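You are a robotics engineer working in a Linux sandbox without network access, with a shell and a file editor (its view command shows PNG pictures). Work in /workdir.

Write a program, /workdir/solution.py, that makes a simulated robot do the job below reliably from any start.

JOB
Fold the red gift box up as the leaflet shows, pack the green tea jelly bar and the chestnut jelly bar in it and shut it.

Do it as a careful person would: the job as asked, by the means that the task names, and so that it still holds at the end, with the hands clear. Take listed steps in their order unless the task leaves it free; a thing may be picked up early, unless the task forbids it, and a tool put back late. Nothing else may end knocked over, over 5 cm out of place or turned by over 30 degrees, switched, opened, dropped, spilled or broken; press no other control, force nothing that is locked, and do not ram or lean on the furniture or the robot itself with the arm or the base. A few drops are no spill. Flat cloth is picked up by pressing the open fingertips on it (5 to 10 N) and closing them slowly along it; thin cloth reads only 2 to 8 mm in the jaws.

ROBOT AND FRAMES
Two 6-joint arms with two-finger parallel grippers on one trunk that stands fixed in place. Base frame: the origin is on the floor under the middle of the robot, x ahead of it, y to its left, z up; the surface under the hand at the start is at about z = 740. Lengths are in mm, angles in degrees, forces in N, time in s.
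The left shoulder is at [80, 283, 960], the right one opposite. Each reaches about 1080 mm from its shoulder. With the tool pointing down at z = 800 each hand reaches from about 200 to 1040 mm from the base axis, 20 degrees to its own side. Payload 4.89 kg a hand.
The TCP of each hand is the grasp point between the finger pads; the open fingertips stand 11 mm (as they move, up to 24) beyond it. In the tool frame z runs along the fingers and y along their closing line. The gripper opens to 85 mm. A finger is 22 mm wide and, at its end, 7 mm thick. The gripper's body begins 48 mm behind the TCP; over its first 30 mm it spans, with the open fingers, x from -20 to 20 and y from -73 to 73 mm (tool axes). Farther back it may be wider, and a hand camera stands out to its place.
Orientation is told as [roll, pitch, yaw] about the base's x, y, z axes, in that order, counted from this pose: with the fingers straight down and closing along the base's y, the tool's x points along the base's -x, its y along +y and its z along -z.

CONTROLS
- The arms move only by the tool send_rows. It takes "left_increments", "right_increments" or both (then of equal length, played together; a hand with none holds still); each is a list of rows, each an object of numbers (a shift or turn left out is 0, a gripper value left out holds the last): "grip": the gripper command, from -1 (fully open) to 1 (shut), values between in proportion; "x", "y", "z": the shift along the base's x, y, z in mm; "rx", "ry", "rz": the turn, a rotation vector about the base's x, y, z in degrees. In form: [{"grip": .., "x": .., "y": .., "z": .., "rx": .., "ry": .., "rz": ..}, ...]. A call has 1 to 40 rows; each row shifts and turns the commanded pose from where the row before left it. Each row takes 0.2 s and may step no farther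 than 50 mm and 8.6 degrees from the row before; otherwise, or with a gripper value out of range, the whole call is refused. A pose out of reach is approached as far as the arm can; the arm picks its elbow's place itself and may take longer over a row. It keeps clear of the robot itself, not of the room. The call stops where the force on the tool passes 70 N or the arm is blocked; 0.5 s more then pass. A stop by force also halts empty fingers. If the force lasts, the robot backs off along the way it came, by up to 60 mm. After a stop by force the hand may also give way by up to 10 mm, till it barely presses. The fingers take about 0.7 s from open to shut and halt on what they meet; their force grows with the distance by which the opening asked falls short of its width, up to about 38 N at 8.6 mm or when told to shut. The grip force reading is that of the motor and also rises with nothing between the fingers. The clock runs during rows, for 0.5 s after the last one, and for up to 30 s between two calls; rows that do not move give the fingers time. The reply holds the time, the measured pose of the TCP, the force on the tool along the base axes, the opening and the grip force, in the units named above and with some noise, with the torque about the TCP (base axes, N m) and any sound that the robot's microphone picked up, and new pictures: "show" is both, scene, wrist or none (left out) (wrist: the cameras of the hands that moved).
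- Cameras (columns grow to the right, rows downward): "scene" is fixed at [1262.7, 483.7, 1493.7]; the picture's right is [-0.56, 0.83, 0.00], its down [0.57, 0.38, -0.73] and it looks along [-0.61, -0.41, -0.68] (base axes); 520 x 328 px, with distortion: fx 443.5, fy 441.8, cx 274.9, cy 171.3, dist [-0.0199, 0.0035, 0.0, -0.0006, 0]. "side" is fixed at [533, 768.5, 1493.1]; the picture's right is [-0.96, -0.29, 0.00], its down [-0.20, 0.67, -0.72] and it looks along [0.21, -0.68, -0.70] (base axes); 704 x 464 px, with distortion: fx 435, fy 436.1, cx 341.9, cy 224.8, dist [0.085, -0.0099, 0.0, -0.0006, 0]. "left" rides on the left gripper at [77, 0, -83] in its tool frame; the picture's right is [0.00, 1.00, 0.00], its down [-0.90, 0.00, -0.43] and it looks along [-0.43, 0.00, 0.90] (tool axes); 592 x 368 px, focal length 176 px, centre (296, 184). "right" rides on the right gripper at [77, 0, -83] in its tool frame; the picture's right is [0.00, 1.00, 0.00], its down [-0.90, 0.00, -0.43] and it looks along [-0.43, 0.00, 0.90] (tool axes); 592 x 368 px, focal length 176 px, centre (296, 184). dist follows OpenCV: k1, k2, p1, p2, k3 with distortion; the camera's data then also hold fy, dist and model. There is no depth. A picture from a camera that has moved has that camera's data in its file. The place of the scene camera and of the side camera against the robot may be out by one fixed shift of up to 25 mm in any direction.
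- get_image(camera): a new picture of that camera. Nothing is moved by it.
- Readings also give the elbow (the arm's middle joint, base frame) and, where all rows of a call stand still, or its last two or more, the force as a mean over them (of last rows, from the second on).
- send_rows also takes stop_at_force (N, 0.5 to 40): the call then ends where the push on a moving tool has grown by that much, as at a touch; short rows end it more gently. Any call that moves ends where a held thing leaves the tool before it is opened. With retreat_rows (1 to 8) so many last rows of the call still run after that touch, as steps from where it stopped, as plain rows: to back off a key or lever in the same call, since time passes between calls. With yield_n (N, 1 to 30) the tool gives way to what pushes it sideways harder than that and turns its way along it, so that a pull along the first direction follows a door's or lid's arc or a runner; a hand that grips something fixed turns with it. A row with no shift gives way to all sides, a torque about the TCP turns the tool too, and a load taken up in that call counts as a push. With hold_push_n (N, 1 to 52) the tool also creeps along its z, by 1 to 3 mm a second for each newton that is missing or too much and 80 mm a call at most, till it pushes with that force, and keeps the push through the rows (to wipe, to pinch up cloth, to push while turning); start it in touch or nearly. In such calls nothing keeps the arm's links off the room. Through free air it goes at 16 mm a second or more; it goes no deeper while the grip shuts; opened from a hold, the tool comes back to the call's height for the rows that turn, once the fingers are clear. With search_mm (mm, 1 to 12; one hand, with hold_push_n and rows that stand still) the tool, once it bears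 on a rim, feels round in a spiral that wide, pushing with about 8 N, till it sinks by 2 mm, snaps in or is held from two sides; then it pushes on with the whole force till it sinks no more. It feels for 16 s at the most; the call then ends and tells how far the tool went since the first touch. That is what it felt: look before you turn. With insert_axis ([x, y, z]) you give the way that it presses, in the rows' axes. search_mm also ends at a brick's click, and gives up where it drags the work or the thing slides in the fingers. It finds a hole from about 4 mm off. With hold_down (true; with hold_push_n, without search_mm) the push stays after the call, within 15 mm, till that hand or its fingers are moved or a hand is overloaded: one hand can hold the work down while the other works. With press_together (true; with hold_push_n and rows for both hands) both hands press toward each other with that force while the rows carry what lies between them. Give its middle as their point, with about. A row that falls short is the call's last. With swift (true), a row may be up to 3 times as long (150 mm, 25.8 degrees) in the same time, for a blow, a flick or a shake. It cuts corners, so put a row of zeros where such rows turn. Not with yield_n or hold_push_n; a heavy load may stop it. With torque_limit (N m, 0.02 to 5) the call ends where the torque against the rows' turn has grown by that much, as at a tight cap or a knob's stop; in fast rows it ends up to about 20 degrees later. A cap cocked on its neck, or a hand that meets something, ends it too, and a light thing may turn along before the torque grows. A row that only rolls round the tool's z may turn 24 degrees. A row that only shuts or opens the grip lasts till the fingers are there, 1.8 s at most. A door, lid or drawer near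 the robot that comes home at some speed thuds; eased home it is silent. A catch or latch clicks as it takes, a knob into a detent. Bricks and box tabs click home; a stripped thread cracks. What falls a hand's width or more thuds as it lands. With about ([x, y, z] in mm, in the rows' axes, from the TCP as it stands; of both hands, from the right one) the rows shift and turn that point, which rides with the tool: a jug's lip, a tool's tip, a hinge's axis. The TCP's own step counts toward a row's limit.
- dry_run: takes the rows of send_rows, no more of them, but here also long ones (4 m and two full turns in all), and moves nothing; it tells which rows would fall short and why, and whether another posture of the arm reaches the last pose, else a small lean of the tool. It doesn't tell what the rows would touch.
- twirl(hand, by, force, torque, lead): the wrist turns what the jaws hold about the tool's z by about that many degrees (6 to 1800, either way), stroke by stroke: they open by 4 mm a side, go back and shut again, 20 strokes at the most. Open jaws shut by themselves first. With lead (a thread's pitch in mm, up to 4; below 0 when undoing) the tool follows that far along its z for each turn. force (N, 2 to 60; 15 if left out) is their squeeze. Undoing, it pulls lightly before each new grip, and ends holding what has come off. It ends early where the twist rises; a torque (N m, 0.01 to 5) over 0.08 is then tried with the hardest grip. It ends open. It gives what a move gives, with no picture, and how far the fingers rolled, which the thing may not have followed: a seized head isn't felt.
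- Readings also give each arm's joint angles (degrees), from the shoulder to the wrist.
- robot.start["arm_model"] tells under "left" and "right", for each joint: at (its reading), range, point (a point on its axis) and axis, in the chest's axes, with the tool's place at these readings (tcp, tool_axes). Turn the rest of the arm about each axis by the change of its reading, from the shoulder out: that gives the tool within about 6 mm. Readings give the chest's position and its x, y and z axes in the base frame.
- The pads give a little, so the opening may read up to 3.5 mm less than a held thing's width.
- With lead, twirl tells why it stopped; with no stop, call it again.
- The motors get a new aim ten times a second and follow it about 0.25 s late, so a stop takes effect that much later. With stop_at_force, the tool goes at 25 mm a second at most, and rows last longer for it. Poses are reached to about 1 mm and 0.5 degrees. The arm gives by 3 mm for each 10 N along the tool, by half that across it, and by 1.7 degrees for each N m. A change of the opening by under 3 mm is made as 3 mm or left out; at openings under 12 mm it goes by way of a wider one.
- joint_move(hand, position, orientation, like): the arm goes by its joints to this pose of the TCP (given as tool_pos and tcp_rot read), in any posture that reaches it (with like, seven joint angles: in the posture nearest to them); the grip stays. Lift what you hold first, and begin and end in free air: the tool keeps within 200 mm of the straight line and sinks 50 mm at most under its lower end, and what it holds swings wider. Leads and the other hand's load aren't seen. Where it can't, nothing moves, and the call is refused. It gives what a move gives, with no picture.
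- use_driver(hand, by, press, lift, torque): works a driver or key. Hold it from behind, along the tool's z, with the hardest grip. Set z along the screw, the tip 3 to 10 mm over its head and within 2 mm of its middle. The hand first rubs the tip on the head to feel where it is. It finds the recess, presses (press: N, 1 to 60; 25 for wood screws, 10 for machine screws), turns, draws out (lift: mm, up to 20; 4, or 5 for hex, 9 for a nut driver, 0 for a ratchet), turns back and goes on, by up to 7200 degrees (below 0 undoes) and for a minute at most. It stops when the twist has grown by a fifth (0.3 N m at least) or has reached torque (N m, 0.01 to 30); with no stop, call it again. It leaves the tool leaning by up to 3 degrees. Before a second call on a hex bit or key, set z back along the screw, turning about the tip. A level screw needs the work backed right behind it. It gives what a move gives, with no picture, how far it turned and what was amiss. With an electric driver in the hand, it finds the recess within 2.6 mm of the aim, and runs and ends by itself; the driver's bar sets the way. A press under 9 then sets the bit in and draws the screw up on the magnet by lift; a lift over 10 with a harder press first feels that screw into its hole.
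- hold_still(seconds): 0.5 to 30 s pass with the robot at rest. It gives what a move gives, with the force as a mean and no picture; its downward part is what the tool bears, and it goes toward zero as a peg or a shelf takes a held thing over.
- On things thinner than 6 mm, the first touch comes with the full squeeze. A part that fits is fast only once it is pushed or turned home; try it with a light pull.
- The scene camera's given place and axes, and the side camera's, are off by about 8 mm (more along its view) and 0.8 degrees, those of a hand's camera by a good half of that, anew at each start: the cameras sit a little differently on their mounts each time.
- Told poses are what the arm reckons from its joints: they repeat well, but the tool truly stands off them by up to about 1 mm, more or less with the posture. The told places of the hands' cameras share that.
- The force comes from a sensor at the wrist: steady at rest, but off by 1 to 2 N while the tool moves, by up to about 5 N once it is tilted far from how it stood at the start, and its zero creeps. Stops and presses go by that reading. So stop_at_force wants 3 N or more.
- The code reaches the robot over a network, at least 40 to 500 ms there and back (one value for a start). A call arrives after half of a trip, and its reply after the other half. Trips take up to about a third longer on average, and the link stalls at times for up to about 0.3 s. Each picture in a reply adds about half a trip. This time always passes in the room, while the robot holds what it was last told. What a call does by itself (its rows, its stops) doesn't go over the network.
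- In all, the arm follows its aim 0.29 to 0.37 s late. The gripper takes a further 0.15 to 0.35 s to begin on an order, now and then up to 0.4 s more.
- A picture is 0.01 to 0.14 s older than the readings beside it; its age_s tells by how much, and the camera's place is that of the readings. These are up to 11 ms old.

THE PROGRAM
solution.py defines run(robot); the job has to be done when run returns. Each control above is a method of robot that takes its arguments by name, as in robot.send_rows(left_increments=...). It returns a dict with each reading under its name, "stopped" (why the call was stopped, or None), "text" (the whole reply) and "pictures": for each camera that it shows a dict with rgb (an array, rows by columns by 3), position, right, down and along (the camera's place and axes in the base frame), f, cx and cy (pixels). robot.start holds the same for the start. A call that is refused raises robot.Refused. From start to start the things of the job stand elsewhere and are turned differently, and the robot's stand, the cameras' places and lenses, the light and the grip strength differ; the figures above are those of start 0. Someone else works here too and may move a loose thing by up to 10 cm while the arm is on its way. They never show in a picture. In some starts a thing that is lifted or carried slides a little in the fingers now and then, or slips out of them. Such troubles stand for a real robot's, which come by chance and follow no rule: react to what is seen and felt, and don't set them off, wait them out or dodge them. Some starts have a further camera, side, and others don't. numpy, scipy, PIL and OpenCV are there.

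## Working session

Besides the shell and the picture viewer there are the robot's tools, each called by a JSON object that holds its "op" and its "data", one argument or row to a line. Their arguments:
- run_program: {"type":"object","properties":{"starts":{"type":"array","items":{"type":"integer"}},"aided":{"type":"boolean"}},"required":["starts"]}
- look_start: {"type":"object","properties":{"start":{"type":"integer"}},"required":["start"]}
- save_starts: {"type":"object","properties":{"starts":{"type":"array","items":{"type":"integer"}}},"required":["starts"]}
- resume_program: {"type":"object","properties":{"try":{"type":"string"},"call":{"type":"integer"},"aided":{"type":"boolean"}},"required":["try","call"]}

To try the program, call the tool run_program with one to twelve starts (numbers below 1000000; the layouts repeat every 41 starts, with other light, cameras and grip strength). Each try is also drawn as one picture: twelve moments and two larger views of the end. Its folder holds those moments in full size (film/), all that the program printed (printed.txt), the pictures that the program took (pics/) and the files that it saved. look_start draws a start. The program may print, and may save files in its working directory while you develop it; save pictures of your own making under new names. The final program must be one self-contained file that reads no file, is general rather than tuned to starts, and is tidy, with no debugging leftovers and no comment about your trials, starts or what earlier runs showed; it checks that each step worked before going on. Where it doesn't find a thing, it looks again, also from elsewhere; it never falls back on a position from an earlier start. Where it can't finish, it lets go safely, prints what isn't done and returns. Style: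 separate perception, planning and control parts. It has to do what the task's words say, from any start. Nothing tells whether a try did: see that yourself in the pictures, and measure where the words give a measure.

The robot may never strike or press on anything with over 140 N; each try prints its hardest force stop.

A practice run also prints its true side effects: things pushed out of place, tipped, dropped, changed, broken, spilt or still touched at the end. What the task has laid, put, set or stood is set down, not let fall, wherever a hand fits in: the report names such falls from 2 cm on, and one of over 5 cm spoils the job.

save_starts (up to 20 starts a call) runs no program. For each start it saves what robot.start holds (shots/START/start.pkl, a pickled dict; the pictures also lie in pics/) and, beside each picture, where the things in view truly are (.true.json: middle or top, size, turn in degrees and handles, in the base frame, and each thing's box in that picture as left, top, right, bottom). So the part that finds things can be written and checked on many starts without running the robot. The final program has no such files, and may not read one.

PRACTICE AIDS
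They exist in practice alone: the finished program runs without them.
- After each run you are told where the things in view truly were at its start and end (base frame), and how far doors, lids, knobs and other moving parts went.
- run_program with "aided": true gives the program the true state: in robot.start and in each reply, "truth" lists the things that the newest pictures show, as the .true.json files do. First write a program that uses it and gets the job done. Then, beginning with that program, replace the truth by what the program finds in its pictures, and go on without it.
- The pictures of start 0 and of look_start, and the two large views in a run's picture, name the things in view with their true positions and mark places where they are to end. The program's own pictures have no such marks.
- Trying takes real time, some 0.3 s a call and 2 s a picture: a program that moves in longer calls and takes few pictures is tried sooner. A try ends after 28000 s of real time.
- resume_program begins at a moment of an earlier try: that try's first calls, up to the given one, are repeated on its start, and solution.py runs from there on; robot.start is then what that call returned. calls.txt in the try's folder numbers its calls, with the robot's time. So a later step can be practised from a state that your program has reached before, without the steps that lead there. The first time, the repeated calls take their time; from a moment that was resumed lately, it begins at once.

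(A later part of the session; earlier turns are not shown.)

```bash
cd /workdir; cat runs/048_start1/printed.txt | head; sed -n 275,300p runs/048_start1/calls.txt | cut -c1-200; ls runs/048_start1/pics | tail -30 | tr '\n' ' '; awk '/== 6/{f=1} f' runs/048_start23/log.txt | grep -v get_image | cut -c1-230
```

```text
Backing off: the arm met something: stopped in row 18 (right hand): the held thing left the tool; the commanded pose is now the measured one
275 509.7 s send_rows
276 509.8 s get_image
277 511.1 s send_rows
278 511.2 s get_image
279 512.4 s send_rows
280 514.2 s send_rows
281 516.9 s send_rows
282 521.0 s send_rows
283 524.0 s send_rows
284 525.7 s send_rows
285 527.2 s send_rows
286 527.3 s get_image
287 531.2 s send_rows
288 531.3 s get_image
289 531.4 s get_image
290 535.1 s send_rows
291 535.1 s get_image
292 535.3 s get_image
293 538.6 s send_rows
294 540.3 s send_rows
295 540.4 s get_image
296 541.7 s send_rows
297 541.9 s get_image
298 543.0 s send_rows
299 544.9 s send_rows
300 551.5 s send_rows
332_left.json 332_left.png 333_right.json 333_right.png 336_left.json 336_left.png 337_right.json 337_right.png 340_right.json 340_right.png 342_right.json 342_right.png 354_right.json 354_right.png 356_left.json 356_left.png 357_right.json 357_right.png 369_left.json 369_left.png 370_right.json 370_right.png 372_left.json 372_left.png 373_right.json 373_right.png 375_left.json 375_left.png 376_right.json 376_right.png == 6 fold the front wall over and lock its tabs after call 122 t=241.8
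123 t=244.7 l[7] [500.3, 5.0, 837.9] F[0.0, -1.4, 0.3] g0.0/15.4 (r F[-1.8, -0.2, 1.1]) 
124 t=246.0 (l F[0.2, -1.3, 0.2]) r[3] [504.3, -122.2, 975.7] F[-2.0, -0.3, 1.7] g0.0/18.2 
  look125 [449.4  -0.6] -90.4 a=0.95 err[-0.6 -0.6] 0.6 
126 t=247.5 l[3] [500.4, 5.6, 775.0] F[0.0, -1.2, 0.3] g0.0/15.7 (r F[-2.1, -0.1, 2.0]) 
127 t=249.5 l[8] [500.6, 5.4, 767.6] F[-0.3, -1.5, 1.8] g0.0/15.8 (r F[-2.0, 0.0, 1.5]) stopped in row 7 (left hand): F
128 t=251.0 l[4] [500.4, 5.5, 766.7] F[-3.2, -0.5, 14.0] g0.0/16.0 (r F[-1.9, 0.1, 1.5]) 
129 t=252.3 l[3] [494.5, 6.0, 766.7] F[0.4, -1.2, 12.7] g0.0/16.0 (r F[-2.1, 0.3, 1.8]) 
130 t=254.2 l[5] [494.6, 6.0, 766.4] F[-2.6, 0.2, 25.5] g0.0/12.0 (r F[-1.7, 0.2, 1.4]) 
131 t=255.5 (l F[-2.3, -0.1, 23.5]) r[3] [497.8, -122.4, 976.0] F[-1.3, 0.6, 1.1] g0.0/17.9 
  look132 [444.4  -0.3] -90.5 a=0.98 err[-0.6 -0.3] 0.5 
133 t=258.8 (l F[-2.1, -0.2, 23.1]) r[12] [284.0, -69.9, 873.9] F[0.0, -0.2, 0.8] g0.0/17.8 
134 t=260.7 (l F[-2.1, -0.2, 23.3]) r[6] [256.2, 0.1, 771.5] F[-0.2, -0.6, 0.7] g0.0/17.9 
135 t=262.7 (l F[-1.7, 0.1, 23.1]) r[6] [256.5, 1.6, 759.2] F[-0.2, -0.8, 0.7] g0.0/17.6 
136 t=264.4 (l F[-0.8, -0.1, 22.9]) r[5] [263.0, 1.6, 758.9] F[-8.5, -1.0, 0.9] g0.0/12.2 
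137 t=266.7 (l F[1.6, -0.5, 24.6]) r[8] [283.1, 1.7, 804.7] F[-4.2, -1.3, 2.0] g0.0/11.7 
138 t=268.2 (l F[1.3, -0.8, 24.8]) r[4] [254.2, 2.0, 770.0] F[-0.7, 0.0, 0.2] g0.0/17.7 
139 t=276.7 (l F[1.4, -0.7, 24.9]) r[39] [394.6, -40.0, 824.2] F[-0.1, 0.2, 1.9] g46.2/0.3 
140 t=278.0 (l F[1.2, -0.8, 24.7]) r[3] [395.2, -40.1, 814.0] F[-0.1, 0.3, 2.3] g45.9/0.0 
141 t=279.8 (l F[1.3, -0.9, 24.9]) r[6] [395.4, -40.0, 798.6] F[-0.3, 0.2, 3.4] g30.0/0.5 stopped in row 6 (right hand): the held thing left the tool; the commanded pose is now the measured one
142 t=280.7 (l F[1.4, -0.5, 24.6]) r[1] [394.9, -39.8, 799.2] F[-0.4, -0.1, 2.2] g30.3/0.9 
143 t=284.6 l[16] [390.5, 103.5, 887.0] F[0.6, -1.0, -0.1] g0.0/15.4 (r F[-0.6, -0.2, 2.1]) 
144 t=286.9 (l F[0.6, -1.1, -0.2]) r[8] [385.2, -39.5, 790.4] F[3.3, -0.6, 12.7] g14.1/18.5 
145 t=288.6 l[5] [389.0, 59.8, 826.1] F[0.0, -0.9, 0.2] g0.0/16.3 (r F[3.0, 0.3, 11.9]) 
146 t=289.9 (l F[0.1, -0.6, 0.3]) r[3] [385.0, -39.5, 790.4] F[2.8, 0.2, 12.3] g14.1/17.4 
147 t=291.4 l[4] [390.1, 59.8, 815.4] F[-0.8, 0.9, 3.2] g0.0/16.2 (r F[2.9, -0.2, 12.4]) 
148 t=292.5 l[2] [390.0, 60.0, 814.9] F[-2.4, 0.3, 9.9] g0.0/15.5 (r F[3.0, -0.3, 12.1]) 
149 t=293.6 l[2] [390.0, 60.0, 814.7] F[-3.2, 0.7, 14.0] g0.0/15.6 (r F[3.1, -0.4, 11.7]) 
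150 t=294.9 (l F[-3.0, 0.4, 14.0]) r[3] [384.9, -39.5, 790.4] F[3.3, -0.2, 11.8] g13.7/17.2 
151 t=296.1 l[2] [390.1, 60.1, 814.6] F[-3.7, 0.7, 17.1] g0.0/16.0 (r F[3.0, -0.1, 11.8]) 
152 t=297.1 l[2] [390.1, 60.1, 814.4] F[-5.1, 1.2, 22.8] g0.0/15.5 (r F[3.6, -0.3, 11.6]) 
153 t=298.3 l[2] [390.2, 60.0, 814.3] F[-6.1, 1.7, 28.6] g0.0/15.9 (r F[3.8, -0.1, 11.0]) 
154 t=299.8 l[4] [389.8, 59.9, 824.1] F[0.6, -1.1, 0.0] g0.0/16.3 (r F[2.9, -0.4, 12.0]) 
155 t=302.1 (l F[0.5, -1.2, 0.0]) r[3] [384.4, -39.3, 790.5] F[-0.5, -0.1, 0.5] g15.2/2.7 
156 t=303.7 (l F[0.5, -1.2, 0.1]) r[3] [385.1, -38.6, 790.8] F[-0.2, 0.2, 0.2] g13.3/16.8 
157 t=305.2 l[4] [390.1, 59.8, 815.5] F[-1.0, -1.0, 4.4] g0.0/15.5 (r F[0.3, -0.1, 0.1]) 
158 t=306.3 l[2] [390.1, 59.9, 814.9] F[-2.9, 0.2, 10.9] g0.0/15.5 (r F[1.0, -0.4, 0.3]) 
159 t=307.4 l[2] [390.1, 59.9, 814.6] F[-4.2, 0.6, 17.5] g0.0/15.8 (r F[0.8, -0.2, 0.0]) 
160 t=308.7 (l F[-4.1, 0.6, 17.2]) r[3] [385.1, -38.6, 790.6] F[1.2, -0.4, -0.1] g12.9/17.1 
161 t=309.8 l[2] [390.2, 59.9, 814.6] F[-4.0, 0.6, 17.4] g0.0/16.3 (r F[1.0, -0.3, 0.0]) 
162 t=310.9 l[2] [390.2, 60.0, 814.5] F[-5.6, 1.3, 23.1] g0.0/15.7 (r F[1.2, -0.7, -0.1]) 
163 t=312.1 l[2] [389.9, 60.1, 814.4] F[-6.7, 1.8, 29.1] g0.0/15.8 (r F[1.8, -0.3, 0.0]) 
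164 t=313.6 l[4] [389.9, 60.1, 824.2] F[0.8, -0.9, 0.0] g0.0/15.8 (r F[0.0, -0.2, 0.3]) 
165 t=315.5 (l F[0.5, -0.9, -0.3]) r[3] [384.7, -38.8, 790.4] F[-0.3, -0.2, 0.2] g13.7/2.2 
166 t=317.0 (l F[0.5, -0.9, -0.2]) r[3] [384.7, -38.8, 790.3] F[-0.4, -0.2, 0.4] g12.6/10.3 
167 t=318.5 l[4] [389.8, 60.1, 815.6] F[-1.5, -0.3, 4.7] g0.0/16.4 (r F[-0.4, -0.1, 0.1]) 
168 t=319.6 l[2] [389.8, 60.2, 815.2] F[-3.1, 0.3, 10.7] g0.0/16.0 (r F[0.1, -0.5, 0.3]) 
169 t=320.8 l[2] [389.7, 60.0, 814.8] F[-4.1, 0.8, 16.9] g0.0/15.6 (r F[0.2, -0.3, 0.3]) 
170 t=322.5 (l F[-4.1, 1.0, 17.0]) r[3] [384.7, -38.8, 790.3] F[0.7, 0.0, 0.3] g12.6/21.6 
171 t=323.6 l[2] [389.7, 60.0, 814.8] F[-4.2, 1.1, 17.5] g0.0/15.6 (r F[0.7, -0.4, 0.4]) 
172 t=324.7 l[2] [389.7, 60.1, 814.6] F[-5.4, 1.5, 23.1] g0.0/16.0 (r F[0.8, -0.2, 0.2]) 
173 t=325.8 l[2] [389.8, 60.1, 814.5] F[-6.6, 2.0, 28.8] g0.0/15.7 (r F[1.0, -0.4, 0.3]) 
174 t=327.3 l[4] [389.9, 60.0, 824.0] F[0.2, -0.9, -0.1] g0.0/16.4 (r F[-0.7, 0.1, 0.8]) 
175 t=328.6 (l F[0.3, -0.8, -0.2]) r[3] [384.4, -39.3, 790.0] F[-0.6, -0.2, -0.1] g13.7/1.8 
176 t=330.1 l[4] [390.3, 124.8, 904.6] F[0.0, -0.8, 0.0] g0.0/16.1 (r F[-0.2, 0.0, 0.1]) 
177 t=332.4 (l F[0.3, -0.6, 0.0]) r[8] [385.3, -40.2, 884.0] F[-0.4, -0.2, 0.0] g30.3/0.1 
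178 t=335.8 l[13] [500.4, 121.4, 976.2] F[0.6, -0.7, 0.4] g0.0/15.6 r[13] [500.2, -122.8, 975.7] F[-1.8, 0.2, 1.4] g0.0/16.1 
  look180 [453.   -1.4] -90.7 a=0.96 err[-0.  -0.4] 0.3 FW=51/51 WT=50/58 IW=59/44 LS=81/83 RS=83/83
  look180 [453.1  -1.4] -90.7 a=0.95 err[ 0.1 -0.4] 0.3 FW=53/51 WT=38/58 IW=69/44 LS=83/83 RS=82/83
  look180 [452.5  -1.3] -90.7 a=0.97 err[-0.5 -0.3] 0.3 FW=46/51 WT=99/58 IW=1/44 LS=83/83 RS=85/83
181 t=339.0 l[7] [503.7, 5.0, 838.0] F[-0.1, -1.3, 0.6] g0.0/16.0 (r F[-1.8, 0.2, 1.2]) 
182 t=340.3 (l F[-0.2, -1.0, 0.4]) r[3] [507.7, -123.7, 975.9] F[-1.8, 0.6, 1.2] g0.0/15.6 
  look183 [452.8  -2.1] -90.4 a=0.95 err[-0.2 -1.1] 0.6 
184 t=341.8 l[3] [503.8, 3.8, 775.5] F[0.1, -1.0, 0.3] g0.0/15.8 (r F[-1.9, 0.1, 1.1]) 
185 t=343.7 l[8] [503.8, 4.0, 767.7] F[0.0, -0.9, 2.0] g0.0/16.2 (r F[-1.8, 0.4, 1.4]) stopped in row 7 (left hand): F
186 t=345.4 l[4] [504.0, 4.0, 766.8] F[-2.8, 0.0, 13.2] g0.0/15.6 (r F[-1.9, 0.3, 1.3]) 
187 t=346.7 l[3] [493.7, 7.1, 766.9] F[2.6, 0.5, 12.1] g0.0/16.5 (r F[-1.6, 0.0, 1.2]) 
188 t=348.4 l[5] [493.8, 7.0, 766.6] F[-0.4, 1.6, 22.8] g0.0/12.5 (r F[-1.8, 0.2, 1.6]) 
189 t=349.7 (l F[-0.3, 1.3, 23.2]) r[3] [497.3, -122.4, 976.4] F[-1.0, 0.1, 1.3] g0.0/15.5 
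  look190 [443.5   0.1] -90.3 a=0.95 err[-1.5 -0.9] 0.7 
191 t=353.0 (l F[0.0, 1.3, 22.4]) r[12] [284.2, -68.2, 874.1] F[0.5, 0.1, 0.5] g0.0/15.6 
192 t=360.1 (l F[-0.2, 0.8, 23.0]) r[32] [400.7, -38.4, 808.1] F[-1.3, -1.0, 0.2] g45.9/0.6 
193 t=361.8 (l F[0.8, -0.4, 24.7]) r[5] [393.4, -38.3, 799.6] F[-1.0, 0.0, 2.1] g30.3/0.4 
194 t=365.8 l[16] [388.4, 104.8, 885.8] F[0.2, -1.3, 0.4] g0.0/16.1 (r F[-0.3, -0.1, 0.5]) 
195 t=368.7 (l F[0.2, -1.2, 0.5]) r[8] [385.2, -37.8, 791.3] F[4.9, 0.0, 11.8] g11.8/10.6 
196 t=370.4 l[5] [387.5, 60.4, 826.1] F[0.3, -0.7, 0.7] g0.0/15.8 (r F[4.2, -1.6, 11.8]) 
197 t=371.7 (l F[0.3, -0.6, 0.8]) r[3] [384.9, -37.8, 791.2] F[4.3, -1.8, 12.1] g11.8/10.7 
198 t=373.2 l[4] [387.9, 59.3, 816.1] F[-1.6, -0.6, 7.2] g0.0/15.9 (r F[4.5, -1.3, 11.6]) 
199 t=374.3 l[2] [387.9, 59.4, 815.7] F[-3.0, 0.3, 14.7] g0.0/15.9 (r F[4.7, -1.6, 12.1]) 
200 t=375.4 l[2] [387.9, 59.5, 815.6] F[-3.6, 1.0, 17.9] g0.0/15.7 (r F[5.2, -1.5, 11.8]) 
201 t=377.2 (l F[-3.6, 0.8, 18.1]) r[3] [384.9, -37.8, 791.2] F[5.0, -1.4, 11.6] g11.8/21.3 
202 t=378.3 l[2] [387.9, 59.5, 815.5] F[-4.3, 1.2, 21.0] g0.0/16.2 (r F[5.3, -1.1, 11.6]) 
203 t=379.4 l[2] [387.9, 59.5, 815.4] F[-5.5, 1.9, 26.7] g0.0/15.3 (r F[5.5, -1.2, 11.5]) 
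204 t=380.5 l[2] [388.0, 59.6, 815.3] F[-6.6, 2.2, 32.3] g0.0/15.6 (r F[5.6, -1.4, 11.5]) 
205 t=382.0 l[4] [388.0, 59.4, 823.9] F[0.6, -1.3, 0.3] g0.0/15.5 (r F[4.2, -1.4, 12.6]) 
206 t=383.7 (l F[0.4, -1.1, 0.2]) r[3] [384.5, -38.1, 790.9] F[-0.5, -0.4, 0.5] g14.8/1.9 
207 t=385.4 (l F[0.6, -1.2, 0.3]) r[3] [384.5, -38.1, 791.0] F[-0.3, -0.5, 0.3] g11.5/14.1 
208 t=386.9 l[4] [387.8, 59.3, 816.2] F[-1.5, -0.7, 6.3] g0.0/16.2 (r F[0.6, -1.2, 0.4]) 
209 t=388.1 l[2] [387.8, 59.4, 815.7] F[-2.9, 0.1, 14.0] g0.0/15.2 (r F[0.7, -0.9, 0.1]) 
210 t=389.2 l[2] [387.8, 59.2, 815.7] F[-3.8, 0.3, 17.7] g0.0/15.6 (r F[0.9, -1.2, 0.0]) 
211 t=390.5 (l F[-3.6, 0.2, 17.7]) r[3] [384.5, -38.2, 790.7] F[1.0, -1.2, 0.2] g11.5/13.6 
212 t=391.6 l[2] [387.8, 59.3, 815.6] F[-4.4, 0.7, 20.5] g0.0/15.4 (r F[1.0, -1.2, 0.0]) 
213 t=392.7 l[2] [387.8, 59.3, 815.5] F[-5.5, 1.2, 26.2] g0.0/15.8 (r F[1.6, -1.0, 0.1]) 
214 t=393.8 l[2] [387.9, 59.4, 815.4] F[-6.7, 1.6, 32.0] g0.0/16.1 (r F[2.0, -1.3, 0.2]) 
215 t=395.3 l[4] [387.9, 59.3, 824.1] F[0.1, -1.1, 0.5] g0.0/15.5 (r F[-0.5, -0.7, 0.3]) 
216 t=396.6 (l F[0.4, -1.1, 0.5]) r[3] [384.8, -37.3, 791.6] F[-0.5, -0.2, 1.4] g14.8/2.8 
217 t=398.3 (l F[0.4, -1.1, 0.3]) r[3] [384.8, -37.3, 791.5] F[-0.1, -0.6, 0.1] g11.5/7.1 
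218 t=399.9 l[4] [387.8, 59.4, 816.1] F[-1.6, -0.8, 6.3] g0.0/16.3 (r F[0.0, -0.4, 0.4]) 
219 t=401.0 l[2] [387.8, 59.5, 815.6] F[-3.3, 0.1, 14.1] g0.0/16.0 (r F[0.4, -0.6, 0.1]) 
220 t=402.1 l[2] [387.9, 59.3, 815.6] F[-3.9, 0.7, 17.9] g0.0/15.9 (r F[0.9, -0.5, 0.2]) 
221 t=403.6 (l F[-3.8, 0.5, 17.8]) r[3] [384.7, -37.4, 791.4] F[1.4, -0.4, 0.2] g11.5/14.4 
222 t=404.7 l[2] [388.0, 59.4, 815.5] F[-4.3, 0.7, 20.8] g0.0/15.8 (r F[1.4, -0.4, 0.1]) 
223 t=405.9 l[2] [388.0, 59.4, 815.4] F[-5.6, 1.5, 26.2] g0.0/15.1 (r F[1.6, -0.1, 0.1]) 
224 t=407.0 l[2] [388.0, 59.5, 815.3] F[-6.6, 1.9, 32.0] g0.0/15.6 (r F[1.6, -0.5, 0.4]) 
225 t=408.5 l[4] [387.9, 59.4, 824.2] F[0.5, -0.8, -0.1] g0.0/15.8 (r F[0.3, -0.4, 0.3]) 
226 t=409.8 (l F[0.5, -0.8, 0.0]) r[3] [384.7, -37.2, 791.7] F[0.1, -0.2, 0.7] g14.8/2.4 
227 t=411.3 l[4] [387.8, 124.1, 904.4] F[-0.1, -1.4, 0.0] g0.0/15.5 (r F[-0.7, 0.3, 1.7]) 
228 t=413.6 (l F[0.1, -1.3, 0.1]) r[8] [383.9, -38.8, 884.1] F[0.2, -0.1, -0.2] g30.3/0.0 
229 t=416.9 l[13] [498.1, 121.5, 975.6] F[0.1, -0.7, 0.4] g0.0/16.0 r[13] [499.5, -120.9, 976.5] F[-2.2, -0.1, 0.7] g0.0/17.7 
  look231 [450.    2.1] -91.0 a=0.96 err[-0.   0.1] 0.0 FW=51/51 WT=50/58 IW=59/48 LS=82/83 RS=87/83
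  look231 [450.    2.1] -91.0 a=0.95 err[0.  0.1] 0.0 FW=53/51 WT=38/58 IW=71/48 LS=83/83 RS=84/83
  look231 [450.    2.1] -91.0 a=0.95 err[-0.   0.1] 0.0 FW=51/51 WT=50/58 IW=58/48 LS=83/83 RS=84/83
232 t=420.1 l[7] [500.9, 7.2, 837.9] F[0.0, -1.0, 0.3] g0.0/15.9 (r F[-2.0, -0.4, 1.6]) 
233 t=421.4 (l F[-0.1, -1.2, 0.1]) r[3] [504.7, -121.4, 975.9] F[-1.6, -0.2, 1.2] g0.0/17.6 
  look234 [450.1   1.4] -90.8 a=0.95 err[ 0.1 -0.6] 0.2 
235 t=422.9 l[3] [501.0, 7.2, 775.5] F[-0.2, -1.1, -0.3] g0.0/15.8 (r F[-2.0, -0.2, 1.4]) 
236 t=424.9 l[8] [501.2, 7.2, 767.8] F[-0.3, -1.3, 1.8] g0.0/15.7 (r F[-2.1, -0.3, 1.6]) stopped in row 7 (left hand): F
237 t=426.4 l[4] [501.2, 7.1, 766.6] F[-3.9, -0.1, 16.0] g0.0/16.0 (r F[-2.1, -0.2, 1.6]) 
238 t=427.7 l[3] [494.8, 5.7, 766.7] F[2.9, 0.5, 14.6] g0.0/15.8 (r F[-1.8, -0.2, 1.4]) 
239 t=429.5 l[5] [494.8, 5.7, 766.5] F[0.7, 1.5, 22.6] g0.0/12.4 (r F[-1.7, 0.0, 1.2]) 
240 t=430.8 (l F[-0.1, 1.9, 25.0]) r[3] [497.9, -122.4, 976.6] F[-1.0, 0.1, 1.7] g0.0/17.9 
  look241 [443.4   0. ] -90.6 a=0.99 err[-0.6 -1. ] 0.4 
242 t=434.1 (l F[0.1, 1.1, 24.6]) r[12] [282.6, -68.6, 874.5] F[0.1, -0.2, 0.2] g0.0/17.7 
243 t=442.1 (l F[0.2, 1.2, 24.7]) r[32] [400.8, -40.5, 808.2] F[-1.9, 0.0, 0.0] g46.2/0.1 
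244 t=443.8 (l F[0.3, 1.0, 24.6]) r[5] [393.8, -40.2, 800.1] F[-2.4, -0.5, 3.0] g30.7/1.1 
245 t=447.7 l[16] [389.6, 105.2, 886.0] F[0.8, -1.4, -0.1] g0.0/15.9 (r F[-0.2, -0.2, 1.1]) 
246 t=450.1 (l F[0.7, -1.5, -0.1]) r[8] [385.0, -40.2, 789.9] F[4.4, -1.6, 10.2] g11.8/12.7 
247 t=451.8 l[5] [386.9, 60.4, 825.7] F[0.2, -0.9, 0.9] g0.0/15.9 (r F[3.9, -0.3, 10.1]) 
248 t=453.1 (l F[0.2, -1.0, 0.7]) r[3] [384.6, -40.1, 789.9] F[3.8, -0.4, 10.1] g11.8/12.9 
249 t=454.6 l[4] [388.1, 59.9, 816.2] F[-2.0, -1.4, 5.7] g0.0/16.2 (r F[4.1, -0.5, 9.8]) 
250 t=455.7 l[2] [388.1, 60.0, 815.7] F[-3.3, 0.5, 13.5] g0.0/16.0 (r F[4.3, -0.7, 9.6]) 
251 t=456.8 l[2] [388.1, 59.9, 815.7] F[-3.9, 0.2, 17.6] g0.0/15.9 (r F[4.9, -0.6, 9.3]) 
252 t=458.1 (l F[-4.1, 0.2, 17.9]) r[3] [384.7, -40.2, 789.9] F[5.3, -1.1, 9.4] g11.8/21.5 
253 t=459.3 l[2] [388.1, 59.9, 815.6] F[-4.9, 0.9, 20.8] g0.0/16.2 (r F[5.5, -0.8, 9.0]) 
254 t=460.4 l[2] [388.1, 60.0, 815.5] F[-5.9, 1.5, 26.0] g0.0/15.9 (r F[5.8, -0.9, 9.4]) 
255 t=461.5 l[2] [388.1, 60.0, 815.4] F[-7.2, 1.9, 31.6] g0.0/15.8 (r F[5.7, -0.9, 9.2]) 
256 t=463.0 l[4] [388.0, 59.7, 824.6] F[0.5, -1.5, 0.0] g0.0/15.7 (r F[4.7, -1.4, 10.3]) 
257 t=465.6 (l F[0.6, -1.6, -0.2]) r[3] [383.0, -40.1, 789.9] F[-0.3, -0.5, 0.0] g14.4/1.2 
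258 t=468.0 (l F[0.7, -1.5, -0.3]) r[3] [383.2, -40.2, 790.1] F[0.4, -0.9, 0.9] g11.1/12.0 
259 t=469.5 l[4] [387.9, 59.5, 816.3] F[-1.1, -0.7, 5.7] g0.0/15.3 (r F[1.1, -1.4, 0.1]) 
260 t=470.6 l[2] [387.9, 59.6, 815.8] F[-2.8, 0.3, 14.4] g0.0/15.3 (r F[1.6, -1.7, 0.1]) 
261 t=471.7 l[2] [387.8, 59.9, 815.7] F[-3.8, 0.6, 18.0] g0.0/16.1 (r F[1.3, -1.3, 0.2]) 
262 t=473.0 (l F[-3.0, 0.7, 18.2]) r[3] [383.3, -40.3, 789.8] F[1.4, -0.9, 0.2] g11.1/21.6 
263 t=474.2 l[2] [388.1, 59.9, 815.8] F[-4.0, 1.0, 20.9] g0.0/16.0 (r F[1.7, -1.2, 0.4]) 
264 t=475.3 l[2] [388.2, 59.9, 815.7] F[-5.3, 1.2, 26.3] g0.0/15.6 (r F[2.5, -0.9, 0.3]) 
265 t=476.4 l[2] [388.2, 60.0, 815.6] F[-6.6, 2.2, 32.2] g0.0/15.8 (r F[2.7, -1.3, 0.4]) 
266 t=477.9 l[4] [388.2, 59.9, 824.7] F[0.0, -1.2, -0.2] g0.0/16.2 (r F[-0.7, -1.1, 1.9]) 
267 t=479.6 (l F[0.1, -1.0, -0.1]) r[3] [383.3, -40.3, 789.5] F[0.5, -0.9, 0.9] g14.8/0.4 
268 t=481.3 (l F[0.0, -1.2, 0.1]) r[3] [383.3, -40.3, 789.6] F[0.0, -0.9, 0.3] g11.1/6.7 
269 t=482.8 l[4] [387.9, 59.8, 816.2] F[-1.5, -1.0, 6.1] g0.0/16.0 (r F[0.4, -1.4, 0.1]) 
270 t=483.9 l[2] [387.9, 59.9, 815.8] F[-3.0, 0.2, 14.3] g0.0/15.9 (r F[0.8, -1.3, 0.4]) 
271 t=485.0 l[2] [387.9, 59.7, 815.7] F[-3.9, 0.2, 18.0] g0.0/15.6 (r F[1.3, -1.3, 0.0]) 
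272 t=486.7 (l F[-3.3, 0.3, 17.9]) r[3] [383.3, -40.4, 789.4] F[1.5, -0.9, 0.2] g10.7/12.6 
273 t=487.8 l[2] [388.1, 59.8, 815.7] F[-4.6, 0.7, 20.8] g0.0/15.4 (r F[1.6, -0.9, 0.2]) 
274 t=488.9 l[2] [388.2, 59.8, 815.5] F[-5.8, 1.1, 26.4] g0.0/16.2 (r F[1.6, -1.1, 0.1]) 
275 t=490.1 l[2] [388.2, 59.9, 815.4] F[-7.0, 1.8, 32.1] g0.0/15.8 (r F[2.6, -1.0, 0.0]) 
276 t=491.6 l[4] [388.3, 59.8, 824.5] F[0.3, -0.7, 0.0] g0.0/16.1 (r F[0.2, -1.3, 0.6]) 
277 t=493.5 (l F[0.0, -0.9, -0.3]) r[3] [383.2, -40.4, 789.6] F[0.0, -0.8, 0.1] g15.2/1.8 
278 t=495.0 l[4] [388.9, 125.3, 904.9] F[0.4, -1.6, -0.4] g0.0/16.1 (r F[0.4, -0.9, 0.2]) 
279 t=497.3 (l F[0.5, -1.5, -0.1]) r[8] [382.8, -40.5, 884.5] F[-0.6, -0.3, -0.3] g30.0/0.0 
280 t=500.6 l[13] [498.8, 122.1, 976.3] F[0.7, -0.9, 0.3] g0.0/16.4 r[13] [498.9, -123.7, 976.6] F[-1.7, -0.1, 0.6] g0.0/17.9 
  look282 [443.1  -1.8] -90.8 a=0.97 err[ 0.1 -0.8] 0.2 FW=53/52 WT=41/57 IW=69/52 LS=81/83 RS=87/83
  look282 [443.2  -1.8] -90.8 a=0.96 err[ 0.2 -0.8] 0.2 FW=53/52 WT=39/57 IW=71/52 LS=82/83 RS=86/83
  look282 [443.   -1.8] -90.8 a=0.96 err[-0.  -0.8] 0.2 FW=51/52 WT=51/57 IW=59/52 LS=82/83 RS=85/83
FAILED it did not work in several tries
```

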